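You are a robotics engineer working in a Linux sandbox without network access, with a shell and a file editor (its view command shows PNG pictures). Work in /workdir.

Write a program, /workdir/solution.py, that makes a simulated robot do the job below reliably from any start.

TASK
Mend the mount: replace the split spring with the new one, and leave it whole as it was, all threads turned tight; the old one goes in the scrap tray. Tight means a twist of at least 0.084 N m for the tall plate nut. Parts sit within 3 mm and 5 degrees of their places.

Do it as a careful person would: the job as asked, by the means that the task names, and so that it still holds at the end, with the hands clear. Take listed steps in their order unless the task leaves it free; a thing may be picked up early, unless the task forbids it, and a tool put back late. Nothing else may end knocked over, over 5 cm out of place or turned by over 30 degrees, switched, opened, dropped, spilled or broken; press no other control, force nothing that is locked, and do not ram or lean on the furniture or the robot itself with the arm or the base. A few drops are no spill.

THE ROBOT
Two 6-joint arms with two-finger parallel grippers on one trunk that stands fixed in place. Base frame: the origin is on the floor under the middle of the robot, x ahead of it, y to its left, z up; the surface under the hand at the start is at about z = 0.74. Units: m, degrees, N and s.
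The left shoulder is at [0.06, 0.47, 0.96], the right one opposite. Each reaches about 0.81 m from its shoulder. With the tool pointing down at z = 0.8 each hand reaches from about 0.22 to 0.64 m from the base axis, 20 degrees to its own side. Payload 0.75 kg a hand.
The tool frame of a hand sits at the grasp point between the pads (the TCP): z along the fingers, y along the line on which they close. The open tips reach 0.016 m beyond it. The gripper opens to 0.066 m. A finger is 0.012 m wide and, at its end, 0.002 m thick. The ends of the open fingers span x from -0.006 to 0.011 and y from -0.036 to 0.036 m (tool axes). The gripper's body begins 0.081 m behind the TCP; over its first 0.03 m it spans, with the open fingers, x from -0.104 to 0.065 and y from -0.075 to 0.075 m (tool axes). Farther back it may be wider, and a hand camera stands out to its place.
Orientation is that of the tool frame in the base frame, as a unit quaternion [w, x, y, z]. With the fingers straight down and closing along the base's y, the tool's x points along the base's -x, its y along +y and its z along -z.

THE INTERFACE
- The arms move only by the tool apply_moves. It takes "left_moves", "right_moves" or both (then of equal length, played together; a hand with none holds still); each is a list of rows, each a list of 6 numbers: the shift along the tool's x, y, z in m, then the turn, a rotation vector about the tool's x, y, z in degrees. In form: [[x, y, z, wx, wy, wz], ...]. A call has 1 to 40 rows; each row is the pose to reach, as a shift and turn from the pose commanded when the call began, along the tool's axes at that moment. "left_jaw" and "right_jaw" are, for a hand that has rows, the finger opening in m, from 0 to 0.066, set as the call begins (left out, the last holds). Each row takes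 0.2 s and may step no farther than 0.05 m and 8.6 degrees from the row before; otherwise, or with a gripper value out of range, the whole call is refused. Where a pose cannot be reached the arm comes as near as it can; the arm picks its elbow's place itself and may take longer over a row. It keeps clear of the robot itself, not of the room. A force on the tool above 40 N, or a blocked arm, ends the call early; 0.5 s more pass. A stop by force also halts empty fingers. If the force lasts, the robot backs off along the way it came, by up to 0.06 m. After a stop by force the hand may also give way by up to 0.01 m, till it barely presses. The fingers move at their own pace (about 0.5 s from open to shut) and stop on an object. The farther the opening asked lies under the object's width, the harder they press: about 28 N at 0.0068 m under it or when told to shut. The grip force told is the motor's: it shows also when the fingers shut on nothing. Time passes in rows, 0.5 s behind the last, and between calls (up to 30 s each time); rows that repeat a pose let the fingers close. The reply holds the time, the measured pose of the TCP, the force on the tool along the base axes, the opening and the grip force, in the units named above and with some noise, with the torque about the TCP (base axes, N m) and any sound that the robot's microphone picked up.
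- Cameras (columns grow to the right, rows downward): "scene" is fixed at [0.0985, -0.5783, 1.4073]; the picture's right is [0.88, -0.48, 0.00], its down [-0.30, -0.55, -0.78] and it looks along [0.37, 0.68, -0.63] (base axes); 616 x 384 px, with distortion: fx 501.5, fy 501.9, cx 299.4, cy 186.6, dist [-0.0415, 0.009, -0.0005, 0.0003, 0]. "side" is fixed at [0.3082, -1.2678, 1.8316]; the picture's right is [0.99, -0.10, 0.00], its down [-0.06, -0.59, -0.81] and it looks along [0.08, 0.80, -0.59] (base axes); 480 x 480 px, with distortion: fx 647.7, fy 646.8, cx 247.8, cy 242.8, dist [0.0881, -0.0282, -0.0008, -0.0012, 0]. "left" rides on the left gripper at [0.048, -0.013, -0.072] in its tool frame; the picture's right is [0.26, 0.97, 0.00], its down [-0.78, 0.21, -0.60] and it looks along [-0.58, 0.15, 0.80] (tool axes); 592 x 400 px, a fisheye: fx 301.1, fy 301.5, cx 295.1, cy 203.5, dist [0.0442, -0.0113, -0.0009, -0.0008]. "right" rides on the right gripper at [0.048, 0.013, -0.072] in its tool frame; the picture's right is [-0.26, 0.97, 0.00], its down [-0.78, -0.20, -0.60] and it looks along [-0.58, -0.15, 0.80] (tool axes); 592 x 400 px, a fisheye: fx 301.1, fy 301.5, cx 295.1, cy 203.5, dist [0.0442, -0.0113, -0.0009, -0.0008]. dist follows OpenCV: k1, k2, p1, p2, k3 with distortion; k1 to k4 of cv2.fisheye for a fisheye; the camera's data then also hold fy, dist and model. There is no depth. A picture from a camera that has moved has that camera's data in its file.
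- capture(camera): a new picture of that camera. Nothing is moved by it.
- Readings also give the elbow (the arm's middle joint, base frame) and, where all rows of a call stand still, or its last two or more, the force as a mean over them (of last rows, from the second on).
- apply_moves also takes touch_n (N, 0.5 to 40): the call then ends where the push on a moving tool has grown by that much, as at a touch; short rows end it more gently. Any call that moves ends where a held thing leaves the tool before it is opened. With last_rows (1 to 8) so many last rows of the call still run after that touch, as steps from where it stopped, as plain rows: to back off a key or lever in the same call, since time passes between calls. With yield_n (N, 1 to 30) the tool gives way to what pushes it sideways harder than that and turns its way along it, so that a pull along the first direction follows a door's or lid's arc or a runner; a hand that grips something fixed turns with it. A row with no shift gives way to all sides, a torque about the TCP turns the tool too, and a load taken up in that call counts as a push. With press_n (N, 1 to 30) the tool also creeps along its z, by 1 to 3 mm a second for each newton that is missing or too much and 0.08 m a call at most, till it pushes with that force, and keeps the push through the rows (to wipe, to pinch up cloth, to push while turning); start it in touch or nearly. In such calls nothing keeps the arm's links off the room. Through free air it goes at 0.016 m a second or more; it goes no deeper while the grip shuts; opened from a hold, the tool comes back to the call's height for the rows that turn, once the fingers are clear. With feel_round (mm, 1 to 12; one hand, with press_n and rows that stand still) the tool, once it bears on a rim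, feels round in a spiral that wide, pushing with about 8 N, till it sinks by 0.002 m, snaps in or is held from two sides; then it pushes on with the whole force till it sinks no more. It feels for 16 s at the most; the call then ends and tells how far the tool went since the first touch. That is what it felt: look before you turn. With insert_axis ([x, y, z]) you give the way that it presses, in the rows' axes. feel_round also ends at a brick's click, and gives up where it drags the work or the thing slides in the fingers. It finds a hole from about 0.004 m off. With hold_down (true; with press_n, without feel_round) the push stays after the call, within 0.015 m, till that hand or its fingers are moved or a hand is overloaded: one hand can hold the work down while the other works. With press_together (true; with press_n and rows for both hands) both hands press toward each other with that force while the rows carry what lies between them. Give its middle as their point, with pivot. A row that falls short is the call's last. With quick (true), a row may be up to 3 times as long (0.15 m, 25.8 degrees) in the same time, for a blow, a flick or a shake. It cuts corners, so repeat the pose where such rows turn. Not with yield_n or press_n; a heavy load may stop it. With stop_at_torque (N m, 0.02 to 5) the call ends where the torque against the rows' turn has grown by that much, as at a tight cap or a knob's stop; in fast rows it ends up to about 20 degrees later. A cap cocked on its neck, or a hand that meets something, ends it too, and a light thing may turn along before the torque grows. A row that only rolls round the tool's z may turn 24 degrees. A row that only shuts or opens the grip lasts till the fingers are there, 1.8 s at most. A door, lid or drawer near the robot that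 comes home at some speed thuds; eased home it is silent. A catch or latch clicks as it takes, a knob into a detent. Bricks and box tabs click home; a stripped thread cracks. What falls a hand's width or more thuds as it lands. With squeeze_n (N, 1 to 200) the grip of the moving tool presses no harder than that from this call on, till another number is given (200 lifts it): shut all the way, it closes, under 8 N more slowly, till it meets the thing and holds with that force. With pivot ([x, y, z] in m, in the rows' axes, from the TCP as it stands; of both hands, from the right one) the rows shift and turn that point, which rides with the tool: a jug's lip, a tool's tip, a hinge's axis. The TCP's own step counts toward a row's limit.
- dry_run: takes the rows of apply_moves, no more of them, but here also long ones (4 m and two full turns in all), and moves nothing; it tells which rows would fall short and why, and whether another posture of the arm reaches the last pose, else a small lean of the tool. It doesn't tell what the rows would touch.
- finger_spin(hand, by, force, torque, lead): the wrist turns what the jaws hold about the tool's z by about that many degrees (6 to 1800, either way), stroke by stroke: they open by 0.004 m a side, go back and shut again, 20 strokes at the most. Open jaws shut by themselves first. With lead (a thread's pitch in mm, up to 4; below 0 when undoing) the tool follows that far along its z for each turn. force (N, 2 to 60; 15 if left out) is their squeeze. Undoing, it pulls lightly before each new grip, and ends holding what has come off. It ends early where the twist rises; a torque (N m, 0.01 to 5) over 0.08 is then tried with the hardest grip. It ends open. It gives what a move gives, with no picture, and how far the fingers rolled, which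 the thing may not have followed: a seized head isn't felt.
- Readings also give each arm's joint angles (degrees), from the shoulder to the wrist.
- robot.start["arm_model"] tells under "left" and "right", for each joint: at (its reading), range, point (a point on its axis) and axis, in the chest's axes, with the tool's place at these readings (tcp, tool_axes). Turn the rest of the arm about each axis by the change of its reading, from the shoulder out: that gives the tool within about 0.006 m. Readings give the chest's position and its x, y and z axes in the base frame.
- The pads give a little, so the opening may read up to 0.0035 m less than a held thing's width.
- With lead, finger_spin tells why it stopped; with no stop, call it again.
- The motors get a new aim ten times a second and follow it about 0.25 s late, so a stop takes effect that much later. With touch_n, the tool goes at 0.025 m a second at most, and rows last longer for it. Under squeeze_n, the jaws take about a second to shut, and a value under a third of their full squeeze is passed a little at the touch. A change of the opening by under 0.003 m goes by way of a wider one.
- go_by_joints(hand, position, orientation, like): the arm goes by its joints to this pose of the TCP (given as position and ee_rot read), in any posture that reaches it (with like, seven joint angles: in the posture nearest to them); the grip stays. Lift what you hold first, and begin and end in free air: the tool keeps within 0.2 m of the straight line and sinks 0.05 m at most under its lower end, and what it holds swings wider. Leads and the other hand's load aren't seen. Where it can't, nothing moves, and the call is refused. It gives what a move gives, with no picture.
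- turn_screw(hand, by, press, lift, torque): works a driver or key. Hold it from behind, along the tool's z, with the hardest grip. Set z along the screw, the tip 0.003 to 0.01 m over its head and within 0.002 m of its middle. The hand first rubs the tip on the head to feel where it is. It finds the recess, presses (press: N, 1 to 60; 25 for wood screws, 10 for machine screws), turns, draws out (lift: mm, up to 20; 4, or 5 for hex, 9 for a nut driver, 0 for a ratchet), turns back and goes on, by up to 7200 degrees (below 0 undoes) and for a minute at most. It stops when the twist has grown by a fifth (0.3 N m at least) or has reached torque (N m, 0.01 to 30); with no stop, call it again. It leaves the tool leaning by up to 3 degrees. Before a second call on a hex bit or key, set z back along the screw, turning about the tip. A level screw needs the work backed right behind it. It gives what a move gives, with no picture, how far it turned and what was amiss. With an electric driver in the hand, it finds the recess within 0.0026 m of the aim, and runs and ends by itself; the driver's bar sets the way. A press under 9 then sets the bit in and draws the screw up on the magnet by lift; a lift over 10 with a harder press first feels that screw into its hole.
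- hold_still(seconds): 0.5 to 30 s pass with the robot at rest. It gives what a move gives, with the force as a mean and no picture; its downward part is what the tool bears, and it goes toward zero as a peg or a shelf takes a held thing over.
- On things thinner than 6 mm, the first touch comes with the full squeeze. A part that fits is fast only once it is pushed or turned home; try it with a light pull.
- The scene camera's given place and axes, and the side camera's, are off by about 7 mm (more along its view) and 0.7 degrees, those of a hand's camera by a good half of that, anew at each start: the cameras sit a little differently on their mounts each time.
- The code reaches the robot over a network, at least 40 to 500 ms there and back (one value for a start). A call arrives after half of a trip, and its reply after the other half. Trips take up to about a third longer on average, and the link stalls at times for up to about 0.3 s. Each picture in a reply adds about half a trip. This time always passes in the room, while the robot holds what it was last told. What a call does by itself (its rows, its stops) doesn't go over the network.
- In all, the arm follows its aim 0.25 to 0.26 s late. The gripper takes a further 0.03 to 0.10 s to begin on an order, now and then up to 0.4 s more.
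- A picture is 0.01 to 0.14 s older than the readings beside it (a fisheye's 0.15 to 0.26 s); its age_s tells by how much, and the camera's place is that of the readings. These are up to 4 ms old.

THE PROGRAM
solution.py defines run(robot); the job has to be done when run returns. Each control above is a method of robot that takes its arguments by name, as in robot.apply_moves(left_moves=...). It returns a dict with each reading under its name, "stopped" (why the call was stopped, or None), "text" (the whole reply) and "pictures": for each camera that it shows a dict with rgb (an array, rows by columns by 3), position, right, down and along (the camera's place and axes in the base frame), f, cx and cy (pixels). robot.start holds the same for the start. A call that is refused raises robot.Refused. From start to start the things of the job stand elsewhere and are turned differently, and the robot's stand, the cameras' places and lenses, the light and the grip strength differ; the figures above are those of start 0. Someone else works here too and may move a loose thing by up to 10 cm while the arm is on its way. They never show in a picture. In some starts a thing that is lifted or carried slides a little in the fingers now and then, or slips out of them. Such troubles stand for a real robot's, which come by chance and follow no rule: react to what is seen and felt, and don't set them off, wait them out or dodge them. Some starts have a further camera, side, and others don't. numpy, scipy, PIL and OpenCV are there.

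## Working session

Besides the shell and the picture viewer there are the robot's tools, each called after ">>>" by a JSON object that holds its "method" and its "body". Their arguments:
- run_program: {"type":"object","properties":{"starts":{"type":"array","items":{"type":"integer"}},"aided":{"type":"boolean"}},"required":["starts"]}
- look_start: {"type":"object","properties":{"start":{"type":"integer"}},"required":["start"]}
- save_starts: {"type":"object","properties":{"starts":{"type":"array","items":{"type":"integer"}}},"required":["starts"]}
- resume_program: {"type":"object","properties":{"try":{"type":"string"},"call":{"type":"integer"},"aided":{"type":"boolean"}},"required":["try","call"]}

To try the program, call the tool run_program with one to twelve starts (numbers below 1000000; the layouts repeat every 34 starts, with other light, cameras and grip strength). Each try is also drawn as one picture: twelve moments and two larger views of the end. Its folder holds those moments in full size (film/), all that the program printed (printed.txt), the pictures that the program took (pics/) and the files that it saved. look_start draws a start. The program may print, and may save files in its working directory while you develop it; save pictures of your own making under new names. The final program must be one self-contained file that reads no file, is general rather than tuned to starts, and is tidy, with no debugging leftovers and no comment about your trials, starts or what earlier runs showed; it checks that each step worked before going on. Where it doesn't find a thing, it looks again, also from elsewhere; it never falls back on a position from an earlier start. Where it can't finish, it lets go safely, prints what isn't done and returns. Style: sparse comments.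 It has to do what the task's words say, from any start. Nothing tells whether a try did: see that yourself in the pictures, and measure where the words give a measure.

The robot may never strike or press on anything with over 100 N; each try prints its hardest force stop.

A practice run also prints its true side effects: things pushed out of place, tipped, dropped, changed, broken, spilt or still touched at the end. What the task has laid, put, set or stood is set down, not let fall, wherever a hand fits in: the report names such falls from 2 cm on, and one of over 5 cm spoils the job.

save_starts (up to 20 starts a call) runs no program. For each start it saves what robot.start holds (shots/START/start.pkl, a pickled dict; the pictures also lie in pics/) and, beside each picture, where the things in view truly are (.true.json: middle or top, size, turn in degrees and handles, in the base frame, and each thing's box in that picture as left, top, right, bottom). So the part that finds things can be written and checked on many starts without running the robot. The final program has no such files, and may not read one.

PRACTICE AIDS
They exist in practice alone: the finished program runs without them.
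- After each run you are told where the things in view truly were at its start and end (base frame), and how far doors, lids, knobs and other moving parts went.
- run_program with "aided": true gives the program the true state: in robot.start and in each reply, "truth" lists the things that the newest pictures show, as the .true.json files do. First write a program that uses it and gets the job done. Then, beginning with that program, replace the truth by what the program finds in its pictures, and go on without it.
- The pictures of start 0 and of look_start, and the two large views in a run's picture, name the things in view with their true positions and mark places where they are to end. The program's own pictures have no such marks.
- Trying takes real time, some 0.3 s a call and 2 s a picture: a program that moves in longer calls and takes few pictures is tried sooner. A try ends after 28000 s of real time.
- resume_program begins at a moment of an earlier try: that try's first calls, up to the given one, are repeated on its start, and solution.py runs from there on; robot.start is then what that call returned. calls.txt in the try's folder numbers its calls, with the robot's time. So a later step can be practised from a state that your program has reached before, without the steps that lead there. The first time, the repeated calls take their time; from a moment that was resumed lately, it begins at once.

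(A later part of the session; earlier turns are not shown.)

>>> {"method": "run_program", "body": {"starts": [1,3,5,6,13,18,19,20,23,25,31,33]}}

```text
start 1: the program ran to its end; ended at 1426 s after 774 calls; force stops 1, the hardest at 40 N; side effects: none; picture: runs/013_start1/film.png
truly, at the start (base frame, m): spring middle [0.54, -0.22, 0.763], turned -90.0 degrees; thick clamp plate middle [0.445, 0.066, 0.806], turned -90.0 degrees; thick clamp plate middle [0.445, -0.026, 0.806], turned -90.0 degrees; tall plate nut middle [0.425, 0.066, 0.814], turned -90.0 degrees; tall plate nut middle [0.465, 0.066, 0.814], turned -90.0 degrees; tall plate nut middle [0.425, -0.026, 0.814], turned -90.0 degrees; tall plate nut middle [0.465, -0.026, 0.814], turned -90.0 degrees; split spring middle [0.445, 0.02, 0.8], turned -90.0 degrees; scrap top [0.42, 0.27, 0.755], turned -90.0 degrees; scrap tray middle [0.42, 0.27, 0.765], turned -90.0 degrees; rocker spring mount middle [0.445, 0.02, 0.784], turned -90.0 degrees; spring job board middle [0.46, 0.02, 0.75], turned -90.0 degrees; spring leaflet middle [0.765, 0.138, 0.873], turned -93.0 degrees
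truly, at the end (base frame, m): spring middle [0.431, 0.019, 0.8], turned -91.0 degrees; thick clamp plate middle [0.431, 0.065, 0.806], turned -91.0 degrees; thick clamp plate middle [0.429, -0.028, 0.806], turned -89.0 degrees; tall plate nut middle [0.411, 0.065, 0.814], turned 66.0 degrees; tall plate nut middle [0.451, 0.064, 0.814], turned 66.0 degrees; tall plate nut middle [0.41, -0.027, 0.814], turned 46.0 degrees; tall plate nut middle [0.45, -0.028, 0.814], turned 45.0 degrees; split spring middle [0.422, 0.27, 0.758], turned -89.0 degrees; scrap top [0.422, 0.27, 0.755], turned -90.0 degrees; scrap tray middle [0.422, 0.27, 0.765], turned -90.0 degrees; rocker spring mount middle [0.43, 0.018, 0.784], turned -91.0 degrees; spring job board middle [0.46, 0.02, 0.75], turned -90.0 degrees
done 774 1425.6

start 3: the program ran to its end; ended at 587 s after 290 calls; force stops 0; side effects: sp mount was pushed out of place; picture: runs/013_start3/film.png
truly, at the start (base frame, m): spring middle [0.54, -0.22, 0.763], turned -90.0 degrees; thick clamp plate middle [0.445, 0.066, 0.806], turned -90.0 degrees; thick clamp plate middle [0.445, -0.026, 0.806], turned -90.0 degrees; tall plate nut middle [0.425, 0.066, 0.814], turned -90.0 degrees; tall plate nut middle [0.465, 0.066, 0.814], turned -90.0 degrees; tall plate nut middle [0.425, -0.026, 0.814], turned -90.0 degrees; tall plate nut middle [0.465, -0.026, 0.814], turned -90.0 degrees; split spring middle [0.445, 0.02, 0.8], turned -90.0 degrees; scrap top [0.42, 0.27, 0.755], turned -90.0 degrees; rocker spring mount middle [0.445, 0.02, 0.784], turned -90.0 degrees; spring job board middle [0.46, 0.02, 0.75], turned -90.0 degrees; scrap tray middle [0.42, 0.27, 0.765], turned -90.0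 degrees
truly, at the end (base frame, m): spring middle [0.54, -0.22, 0.763], turned -90.0 degrees; thick clamp plate middle [0.278, -0.055, 0.748], turned 1.0 degrees; thick clamp plate middle [0.302, -0.181, 0.754], turned -2.0 degrees; tall plate nut middle [0.318, 0.148, 0.756], turned -95.0 degrees; tall plate nut middle [0.385, 0.196, 0.756], turned -176.0 degrees; tall plate nut middle [0.282, -0.132, 0.746], turned -126.0 degrees; tall plate nut middle [0.343, -0.117, 0.756], turned -102.0 degrees; split spring middle [0.395, 0.06, 0.8], turned -117.0 degrees; scrap top [0.424, 0.287, 0.755], turned -93.0 degrees; rocker spring mount middle [0.396, 0.061, 0.784], turned -116.0 degrees; spring job board middle [0.46, 0.02, 0.75], turned -90.0 degrees; scrap tray middle [0.424, 0.287, 0.765], turned -93.0 degrees
Stopped: row 1 steps farther than a row can; nothing moved. Not done: taking off a plate; scrapping the split spring; fitting the new spring; fitting a plate; fitting a plate; screwing on a nut; screwing on a nut; screwing on a nut; screwing on a nut; sliding the mount back.
n.py", line 1291, in _
    r = old(arm, commands, **k)
  File "solution.py", line 551, in send
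    self.note(self.robot.apply_moves(**{self.side + '_moves': rows}, **options))
              ~~~~~~~~~~~~~~~~~~~~~~^^^^^^^^^^^^^^^^^^^^^^^^^^^^^^^^^^^^^^^^^^^
  File "solution.py", line 1272, in g
    r = f(**kw); s.n += 1; s.t = r.get('time_s', s.t)
           ~~~~~~~~~~~~^^
Refused: row 1 steps farther than a row can; nothing moved

start 5: the program ran to its end; ended at 694 s after 318 calls; force stops 2, the hardest at 40 N; side effects: sp split on the floor; sp split was dropped, not set down; picture: runs/013_start5/film.png
truly, at the start (base frame, m): spring middle [0.54, -0.22, 0.763], turned -90.0 degrees; thick clamp plate middle [0.445, 0.066, 0.806], turned -90.0 degrees; thick clamp plate middle [0.445, -0.026, 0.806], turned -90.0 degrees; tall plate nut middle [0.425, 0.066, 0.814], turned -90.0 degrees; tall plate nut middle [0.465, 0.066, 0.814], turned -90.0 degrees; tall plate nut middle [0.425, -0.026, 0.814], turned -90.0 degrees; tall plate nut middle [0.465, -0.026, 0.814], turned -90.0 degrees; split spring middle [0.445, 0.02, 0.8], turned -90.0 degrees; scrap top [0.42, 0.27, 0.755], turned -90.0 degrees; rocker spring mount middle [0.445, 0.02, 0.784], turned -90.0 degrees; scrap tray middle [0.42, 0.27, 0.765], turned -90.0 degrees; spring job board middle [0.46, 0.02, 0.75], turned -90.0 degrees
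truly, at the end (base frame, m): spring middle [0.54, -0.22, 0.763], turned -90.0 degrees; thick clamp plate middle [0.312, 0.18, 0.754], turned 1.0 degrees; thick clamp plate middle [0.31, -0.2, 0.754], turned -1.0 degrees; tall plate nut middle [0.305, 0.133, 0.756], turned -93.0 degrees; tall plate nut middle [0.345, 0.137, 0.756], turned -92.0 degrees; tall plate nut middle [0.31, -0.151, 0.756], turned -92.0 degrees; tall plate nut middle [0.348, -0.148, 0.756], turned -92.0 degrees; split spring middle [-0.316, 0.398, 0.003], turned 180.0 degrees; scrap top [0.42, 0.27, 0.755], turned -90.0 degrees; scrap tray middle [0.42, 0.27, 0.765], turned -90.0 degrees; rocker spring mount middle [0.417, -0.002, 0.784], turned -90.0 degrees; spring job board middle [0.46, 0.02, 0.75], turned -90.0 degrees
Stopped: the tray was not found. Not done: scrapping the split spring; fitting the new spring; fitting a plate; fitting a plate; screwing on a nut; screwing on a nut; screwing on a nut; screwing on a nut; sliding the mount back.
there is no room for the split spring
done 318 693.5

start 6: the program ran to its end; ended at 702 s after 326 calls; force stops 0; side effects: none; picture: runs/013_start6/film.png
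truly, at the start (base frame, m): spring middle [0.54, -0.22, 0.763], turned -90.0 degrees; thick clamp plate middle [0.445, 0.066, 0.806], turned -90.0 degrees; thick clamp plate middle [0.445, -0.026, 0.806], turned -90.0 degrees; tall plate nut middle [0.425, 0.066, 0.814], turned -90.0 degrees; tall plate nut middle [0.465, 0.066, 0.814], turned -90.0 degrees; tall plate nut middle [0.425, -0.026, 0.814], turned -90.0 degrees; tall plate nut middle [0.465, -0.026, 0.814], turned -90.0 degrees; split spring middle [0.445, 0.02, 0.8], turned -90.0 degrees; scrap top [0.42, 0.27, 0.755], turned -90.0 degrees; scrap tray middle [0.42, 0.27, 0.765], turned -90.0 degrees; rocker spring mount middle [0.445, 0.02, 0.784], turned -90.0 degrees; spring job board middle [0.46, 0.02, 0.75], turned -90.0 degrees
truly, at the end (base frame, m): spring middle [0.54, -0.22, 0.763], turned -90.0 degrees; thick clamp plate middle [0.313, 0.139, 0.754], turned 0.0 degrees; thick clamp plate middle [0.311, -0.135, 0.754], turned 0.0 degrees; tall plate nut middle [0.312, 0.052, 0.756], turned -29.0 degrees; tall plate nut middle [0.313, 0.095, 0.756], turned -90.0 degrees; tall plate nut middle [0.307, -0.028, 0.756], turned -150.0 degrees; tall plate nut middle [0.31, 0.014, 0.756], turned -150.0 degrees; split spring middle [0.335, -0.243, 0.754], turned -90.0 degrees; scrap top [0.42, 0.27, 0.755], turned -90.0 degrees; scrap tray middle [0.42, 0.27, 0.765], turned -90.0 degrees; rocker spring mount middle [0.429, 0.003, 0.784], turned -91.0 degrees; spring job board middle [0.46, 0.02, 0.75], turned -90.0 degrees
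Stopped: the tray was not found. Not done: scrapping the split spring; fitting the new spring; fitting a plate; fitting a plate; screwing on a nut; screwing on a nut; screwing on a nut; screwing on a nut; sliding the mount back.
done 326 702.0

start 13: the program ran to its end; ended at 658 s after 322 calls; force stops 1, the hardest at 40 N; side effects: none; picture: runs/013_start13/film.png
truly, at the start (base frame, m): spring middle [0.54, -0.17, 0.763], turned -90.0 degrees; thick clamp plate middle [0.445, 0.116, 0.806], turned -90.0 degrees; thick clamp plate middle [0.445, 0.024, 0.806], turned -90.0 degrees; tall plate nut middle [0.425, 0.116, 0.814], turned -90.0 degrees; tall plate nut middle [0.465, 0.116, 0.814], turned -90.0 degrees; tall plate nut middle [0.425, 0.024, 0.814], turned -90.0 degrees; tall plate nut middle [0.465, 0.024, 0.814], turned -90.0 degrees; split spring middle [0.445, 0.07, 0.8], turned -90.0 degrees; scrap top [0.42, 0.32, 0.755], turned -90.0 degrees; scrap tray middle [0.42, 0.32, 0.765], turned -90.0 degrees; rocker spring mount middle [0.445, 0.07, 0.784], turned -90.0 degrees; spring job board middle [0.46, 0.07, 0.75], turned -90.0 degrees
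truly, at the end (base frame, m): spring middle [0.54, -0.17, 0.763], turned -90.0 degrees; thick clamp plate middle [0.309, 0.311, 0.754], turned -1.0 degrees; thick clamp plate middle [0.309, 0.242, 0.754], turned 0.0 degrees; tall plate nut middle [0.306, 0.154, 0.756], turned -30.0 degrees; tall plate nut middle [0.31, 0.192, 0.756], turned -151.0 degrees; tall plate nut middle [0.309, 0.119, 0.756], turned -30.0 degrees; tall plate nut middle [0.309, 0.082, 0.756], turned -30.0 degrees; split spring middle [0.33, -0.096, 0.754], turned -90.0 degrees; scrap top [0.42, 0.32, 0.755], turned -90.0 degrees; rocker spring mount middle [0.425, 0.091, 0.784], turned -89.0 degrees; scrap tray middle [0.42, 0.32, 0.765], turned -90.0 degrees; spring job board middle [0.46, 0.07, 0.75], turned -90.0 degrees
Stopped: the tray was not found. Not done: scrapping the split spring; fitting the new spring; fitting a plate; fitting a plate; screwing on a nut; screwing on a nut; screwing on a nut; screwing on a nut; sliding the mount back.
done 322 658.4

start 18: the program ran to its end; ended at 1414 s after 652 calls; force stops 0; side effects: none; picture: runs/013_start18/film.png
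truly, at the start (base frame, m): spring middle [0.49, -0.22, 0.763], turned -90.0 degrees; thick clamp plate middle [0.395, 0.066, 0.806], turned -90.0 degrees; thick clamp plate middle [0.395, -0.026, 0.806], turned -90.0 degrees; tall plate nut middle [0.375, 0.066, 0.814], turned -90.0 degrees; tall plate nut middle [0.415, 0.066, 0.814], turned -90.0 degrees; tall plate nut middle [0.375, -0.026, 0.814], turned -90.0 degrees; tall plate nut middle [0.415, -0.026, 0.814], turned -90.0 degrees; split spring middle [0.395, 0.02, 0.8], turned -90.0 degrees; scrap top [0.37, 0.27, 0.755], turned -90.0 degrees; rocker spring mount middle [0.395, 0.02, 0.784], turned -90.0 degrees; spring job board middle [0.41, 0.02, 0.75], turned -90.0 degrees; scrap tray middle [0.37, 0.27, 0.765], turned -90.0 degrees
truly, at the end (base frame, m): spring middle [0.388, 0.021, 0.8], turned -90.0 degrees; thick clamp plate middle [0.388, 0.066, 0.806], turned -90.0 degrees; thick clamp plate middle [0.387, -0.025, 0.806], turned -90.0 degrees; tall plate nut middle [0.367, 0.066, 0.814], turned 69.0 degrees; tall plate nut middle [0.407, 0.067, 0.814], turned 75.0 degrees; tall plate nut middle [0.368, -0.026, 0.814], turned 51.0 degrees; tall plate nut middle [0.408, -0.025, 0.814], turned 106.0 degrees; split spring middle [0.369, 0.271, 0.758], turned -90.0 degrees; scrap top [0.368, 0.27, 0.755], turned -90.0 degrees; scrap tray middle [0.368, 0.27, 0.765], turned -90.0 degrees; rocker spring mount middle [0.388, 0.021, 0.784], turned -89.0 degrees; spring job board middle [0.41, 0.02, 0.75], turned -90.0 degrees
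done 652 1413.6

start 19: the program ran to its end; ended at 1694 s after 703 calls; force stops 0; side effects: none; picture: runs/013_start19/film.png
truly, at the start (base frame, m): spring middle [0.49, -0.22, 0.763], turned -90.0 degrees; thick clamp plate middle [0.395, 0.066, 0.806], turned -90.0 degrees; thick clamp plate middle [0.395, -0.026, 0.806], turned -90.0 degrees; tall plate nut middle [0.375, 0.066, 0.814], turned -90.0 degrees; tall plate nut middle [0.415, 0.066, 0.814], turned -90.0 degrees; tall plate nut middle [0.375, -0.026, 0.814], turned -90.0 degrees; tall plate nut middle [0.415, -0.026, 0.814], turned -90.0 degrees; split spring middle [0.395, 0.02, 0.8], turned -90.0 degrees; scrap top [0.37, 0.27, 0.755], turned -90.0 degrees; scrap tray middle [0.37, 0.27, 0.765], turned -90.0 degrees; rocker spring mount middle [0.395, 0.02, 0.784], turned -90.0 degrees; spring job board middle [0.41, 0.02, 0.75], turned -90.0 degrees
truly, at the end (base frame, m): spring middle [0.388, 0.021, 0.8], turned -90.0 degrees; thick clamp plate middle [0.259, 0.159, 0.754], turned 0.0 degrees; thick clamp plate middle [0.388, 0.066, 0.806], turned 91.0 degrees; tall plate nut middle [0.368, 0.067, 0.814], turned 65.0 degrees; tall plate nut middle [0.408, 0.067, 0.814], turned 69.0 degrees; tall plate nut middle [0.368, -0.025, 0.814], turned 71.0 degrees; tall plate nut middle [0.408, -0.025, 0.814], turned 68.0 degrees; split spring middle [0.37, 0.269, 0.758], turned -90.0 degrees; scrap top [0.37, 0.27, 0.755], turned -90.0 degrees; scrap tray middle [0.37, 0.27, 0.765], turned -90.0 degrees; rocker spring mount middle [0.388, 0.021, 0.784], turned -90.0 degrees; spring job board middle [0.411, 0.02, 0.75], turned -90.0 degrees
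the plate slipped out of the fingers
done 703 1693.9

start 20: the program ran to its end; ended at 1082 s after 525 calls; force stops 1, the hardest at 40 N; side effects: none; picture: runs/013_start20/film.png
truly, at the start (base frame, m): spring middle [0.49, -0.17, 0.763], turned -90.0 degrees; thick clamp plate middle [0.395, 0.116, 0.806], turned -90.0 degrees; thick clamp plate middle [0.395, 0.024, 0.806], turned -90.0 degrees; tall plate nut middle [0.375, 0.116, 0.814], turned -90.0 degrees; tall plate nut middle [0.415, 0.116, 0.814], turned -90.0 degrees; tall plate nut middle [0.375, 0.024, 0.814], turned -90.0 degrees; tall plate nut middle [0.415, 0.024, 0.814], turned -90.0 degrees; split spring middle [0.395, 0.07, 0.8], turned -90.0 degrees; scrap top [0.37, 0.32, 0.755], turned -90.0 degrees; rocker spring mount middle [0.395, 0.07, 0.784], turned -90.0 degrees; scrap tray middle [0.37, 0.32, 0.765], turned -90.0 degrees; spring job board middle [0.41, 0.07, 0.75], turned -90.0 degrees; spring leaflet middle [0.727, 0.079, 0.873], turned -93.0 degrees
truly, at the end (base frame, m): spring middle [0.392, 0.073, 0.8], turned -91.0 degrees; thick clamp plate middle [0.392, 0.026, 0.806], turned -92.0 degrees; thick clamp plate middle [0.255, 0.211, 0.754], turned 1.0 degrees; tall plate nut middle [0.279, 0.143, 0.756], turned -90.0 degrees; tall plate nut middle [0.28, 0.022, 0.756], turned -30.0 degrees; tall plate nut middle [0.371, 0.027, 0.814], turned 58.0 degrees; tall plate nut middle [0.281, 0.061, 0.756], turned -30.0 degrees; split spring middle [0.368, 0.32, 0.758], turned -89.0 degrees; scrap top [0.375, 0.318, 0.755], turned -90.0 degrees; scrap tray middle [0.375, 0.318, 0.765], turned -90.0 degrees; rocker spring mount middle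 [0.392, 0.072, 0.784], turned -91.0 degrees; spring job board middle [0.41, 0.07, 0.75], turned -90.0 degrees
the plate slipped out of the fingers
Stopped: a nut did not seat. Not done: screwing on a nut; screwing on a nut; screwing on a nut; screwing on a nut; sliding the mount back.
done 525 1082.1

start 23: the program ran to its end; ended at 938 s after 555 calls; force stops 3, the hardest at 40 N; side effects: none; picture: runs/013_start23/film.png
truly, at the start (base frame, m): spring middle [0.49, -0.17, 0.763], turned -90.0 degrees; thick clamp plate middle [0.395, 0.116, 0.806], turned -90.0 degrees; thick clamp plate middle [0.395, 0.024, 0.806], turned -90.0 degrees; tall plate nut middle [0.375, 0.116, 0.814], turned -90.0 degrees; tall plate nut middle [0.415, 0.116, 0.814], turned -90.0 degrees; tall plate nut middle [0.375, 0.024, 0.814], turned -90.0 degrees; tall plate nut middle [0.415, 0.024, 0.814], turned -90.0 degrees; split spring middle [0.395, 0.07, 0.8], turned -90.0 degrees; scrap top [0.37, 0.32, 0.755], turned -90.0 degrees; rocker spring mount middle [0.395, 0.07, 0.784], turned -90.0 degrees; spring job board middle [0.41, 0.07, 0.75], turned -90.0 degrees; scrap tray middle [0.37, 0.32, 0.765], turned -90.0 degrees; spring leaflet middle [0.742, 0.072, 0.873], turned -84.0 degrees
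truly, at the end (base frame, m): spring middle [0.39, 0.076, 0.8], turned -92.0 degrees; thick clamp plate middle [0.391, 0.122, 0.806], turned -92.0 degrees; thick clamp plate middle [0.387, 0.03, 0.806], turned -91.0 degrees; tall plate nut middle [0.277, 0.146, 0.756], turned -90.0 degrees; tall plate nut middle [0.275, 0.032, 0.756], turned -91.0 degrees; tall plate nut middle [0.367, 0.03, 0.814], turned 61.0 degrees; tall plate nut middle [0.281, 0.075, 0.756], turned -31.0 degrees; split spring middle [0.366, 0.323, 0.758], turned -90.0 degrees; scrap top [0.37, 0.32, 0.755], turned -90.0 degrees; scrap tray middle [0.37, 0.32, 0.765], turned -90.0 degrees; rocker spring mount middle [0.389, 0.075, 0.784], turned -92.0 degrees; spring job board middle [0.41, 0.07, 0.75], turned -90.0 degrees
Stopped: a nut did not seat. Not done: screwing on a nut; screwing on a nut; screwing on a nut; screwing on a nut; sliding the mount back.
done 555 937.6

start 25: the program ran to its end; ended at 623 s after 335 calls; force stops 0; side effects: none; picture: runs/013_start25/film.png
truly, at the start (base frame, m): spring middle [0.54, -0.12, 0.763], turned -90.0 degrees; thick clamp plate middle [0.445, 0.166, 0.806], turned -90.0 degrees; thick clamp plate middle [0.445, 0.074, 0.806], turned -90.0 degrees; tall plate nut middle [0.425, 0.166, 0.814], turned -90.0 degrees; tall plate nut middle [0.465, 0.166, 0.814], turned -90.0 degrees; tall plate nut middle [0.425, 0.074, 0.814], turned -90.0 degrees; tall plate nut middle [0.465, 0.074, 0.814], turned -90.0 degrees; split spring middle [0.445, 0.12, 0.8], turned -90.0 degrees; scrap top [0.42, 0.37, 0.755], turned -90.0 degrees; rocker spring mount middle [0.445, 0.12, 0.784], turned -90.0 degrees; spring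 job board middle [0.46, 0.12, 0.75], turned -90.0 degrees; scrap tray middle [0.42, 0.37, 0.765], turned -90.0 degrees
truly, at the end (base frame, m): spring middle [0.54, -0.12, 0.763], turned -90.0 degrees; thick clamp plate middle [0.311, 0.342, 0.754], turned 0.0 degrees; thick clamp plate middle [0.308, 0.266, 0.754], turned 1.0 degrees; tall plate nut middle [0.33, 0.195, 0.756], turned -90.0 degrees; tall plate nut middle [0.33, 0.072, 0.756], turned -29.0 degrees; tall plate nut middle [0.33, 0.153, 0.756], turned 30.0 degrees; tall plate nut middle [0.33, 0.112, 0.756], turned -30.0 degrees; split spring middle [0.329, -0.063, 0.754], turned -90.0 degrees; scrap top [0.42, 0.37, 0.755], turned -90.0 degrees; rocker spring mount middle [0.444, 0.122, 0.784], turned -90.0 degrees; spring job board middle [0.46, 0.12, 0.75], turned -90.0 degrees; scrap tray middle [0.42, 0.37, 0.765], turned -90.0 degrees
Stopped: the tray was not found. Not done: scrapping the split spring; fitting the new spring; fitting a plate; fitting a plate; screwing on a nut; screwing on a nut; screwing on a nut; screwing on a nut; sliding the mount back.
done 335 623.4

start 31: the program ran to its end; ended at 635 s after 319 calls; force stops 0; side effects: sp split is still touched; picture: runs/013_start31/film.png
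truly, at the start (base frame, m): spring middle [0.54, -0.17, 0.763], turned -90.0 degrees; thick clamp plate middle [0.445, 0.116, 0.806], turned -90.0 degrees; thick clamp plate middle [0.445, 0.024, 0.806], turned -90.0 degrees; tall plate nut middle [0.425, 0.116, 0.814], turned -90.0 degrees; tall plate nut middle [0.465, 0.116, 0.814], turned -90.0 degrees; tall plate nut middle [0.425, 0.024, 0.814], turned -90.0 degrees; tall plate nut middle [0.465, 0.024, 0.814], turned -90.0 degrees; split spring middle [0.445, 0.07, 0.8], turned -90.0 degrees; scrap top [0.42, 0.32, 0.755], turned -90.0 degrees; scrap tray middle [0.42, 0.32, 0.765], turned -90.0 degrees; rocker spring mount middle [0.445, 0.07, 0.784], turned -90.0 degrees; spring job board middle [0.46, 0.07, 0.75], turned -90.0 degrees
truly, at the end (base frame, m): spring middle [0.54, -0.17, 0.763], turned -90.0 degrees; thick clamp plate middle [0.277, 0.072, 0.743], turned 0.0 degrees; thick clamp plate middle [0.302, 0.279, 0.754], turned 2.0 degrees; tall plate nut middle [0.309, 0.075, 0.756], turned -58.0 degrees; tall plate nut middle [0.305, 0.232, 0.756], turned -89.0 degrees; tall plate nut middle [0.31, 0.119, 0.756], turned -30.0 degrees; tall plate nut middle [0.314, 0.089, 0.756], turned -63.0 degrees; split spring middle [0.288, -0.016, 0.804], turned -96.0 degrees; scrap top [0.42, 0.32, 0.755], turned -90.0 degrees; rocker spring mount middle [0.42, 0.096, 0.784], turned -87.0 degrees; spring job board middle [0.46, 0.07, 0.75], turned -90.0 degrees; scrap tray middle [0.42, 0.32, 0.765], turned -90.0 degrees
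Stopped: the tray was not found. Not done: scrapping the split spring; fitting the new spring; fitting a plate; fitting a plate; screwing on a nut; screwing on a nut; screwing on a nut; screwing on a nut; sliding the mount back.
n.py", line 1291, in _
    r = old(arm, commands, **k)
  File "solution.py", line 551, in send
    self.note(self.robot.apply_moves(**{self.side + '_moves': rows}, **options))
              ~~~~~~~~~~~~~~~~~~~~~~^^^^^^^^^^^^^^^^^^^^^^^^^^^^^^^^^^^^^^^^^^^
  File "solution.py", line 1272, in g
    r = f(**kw); s.n += 1; s.t = r.get('time_s', s.t)
           ~~~~~~~~~~~~^^
Refused: row 3 steps farther than a row can; nothing moved

start 33: the program ran to its end; ended at 636 s after 303 calls; force stops 0; side effects: none; picture: runs/013_start33/film.png
truly, at the start (base frame, m): spring middle [0.49, -0.12, 0.763], turned -90.0 degrees; thick clamp plate middle [0.395, 0.166, 0.806], turned -90.0 degrees; thick clamp plate middle [0.395, 0.074, 0.806], turned -90.0 degrees; tall plate nut middle [0.375, 0.166, 0.814], turned -90.0 degrees; tall plate nut middle [0.415, 0.166, 0.814], turned -90.0 degrees; tall plate nut middle [0.375, 0.074, 0.814], turned -90.0 degrees; tall plate nut middle [0.415, 0.074, 0.814], turned -90.0 degrees; split spring middle [0.395, 0.12, 0.8], turned -90.0 degrees; scrap top [0.37, 0.37, 0.755], turned -90.0 degrees; rocker spring mount middle [0.395, 0.12, 0.784], turned -90.0 degrees; scrap tray middle [0.37, 0.37, 0.765], turned -90.0 degrees; spring job board middle [0.41, 0.12, 0.75], turned -90.0 degrees
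truly, at the end (base frame, m): spring middle [0.49, -0.12, 0.763], turned -90.0 degrees; thick clamp plate middle [0.262, 0.333, 0.754], turned 0.0 degrees; thick clamp plate middle [0.262, 0.265, 0.754], turned 0.0 degrees; tall plate nut middle [0.28, 0.196, 0.756], turned -90.0 degrees; tall plate nut middle [0.28, 0.084, 0.756], turned -30.0 degrees; tall plate nut middle [0.28, 0.155, 0.756], turned -30.0 degrees; tall plate nut middle [0.281, 0.125, 0.756], turned -30.0 degrees; split spring middle [0.281, -0.065, 0.754], turned -90.0 degrees; scrap top [0.37, 0.37, 0.755], turned -90.0 degrees; scrap tray middle [0.37, 0.37, 0.765], turned -90.0 degrees; rocker spring mount middle [0.394, 0.123, 0.784], turned -90.0 degrees; spring job board middle [0.41, 0.12, 0.75], turned -90.0 degrees
Stopped: the tray was not found. Not done: scrapping the split spring; fitting the new spring; fitting a plate; fitting a plate; screwing on a nut; screwing on a nut; screwing on a nut; screwing on a nut; sliding the mount back.
done 303 636.2
```

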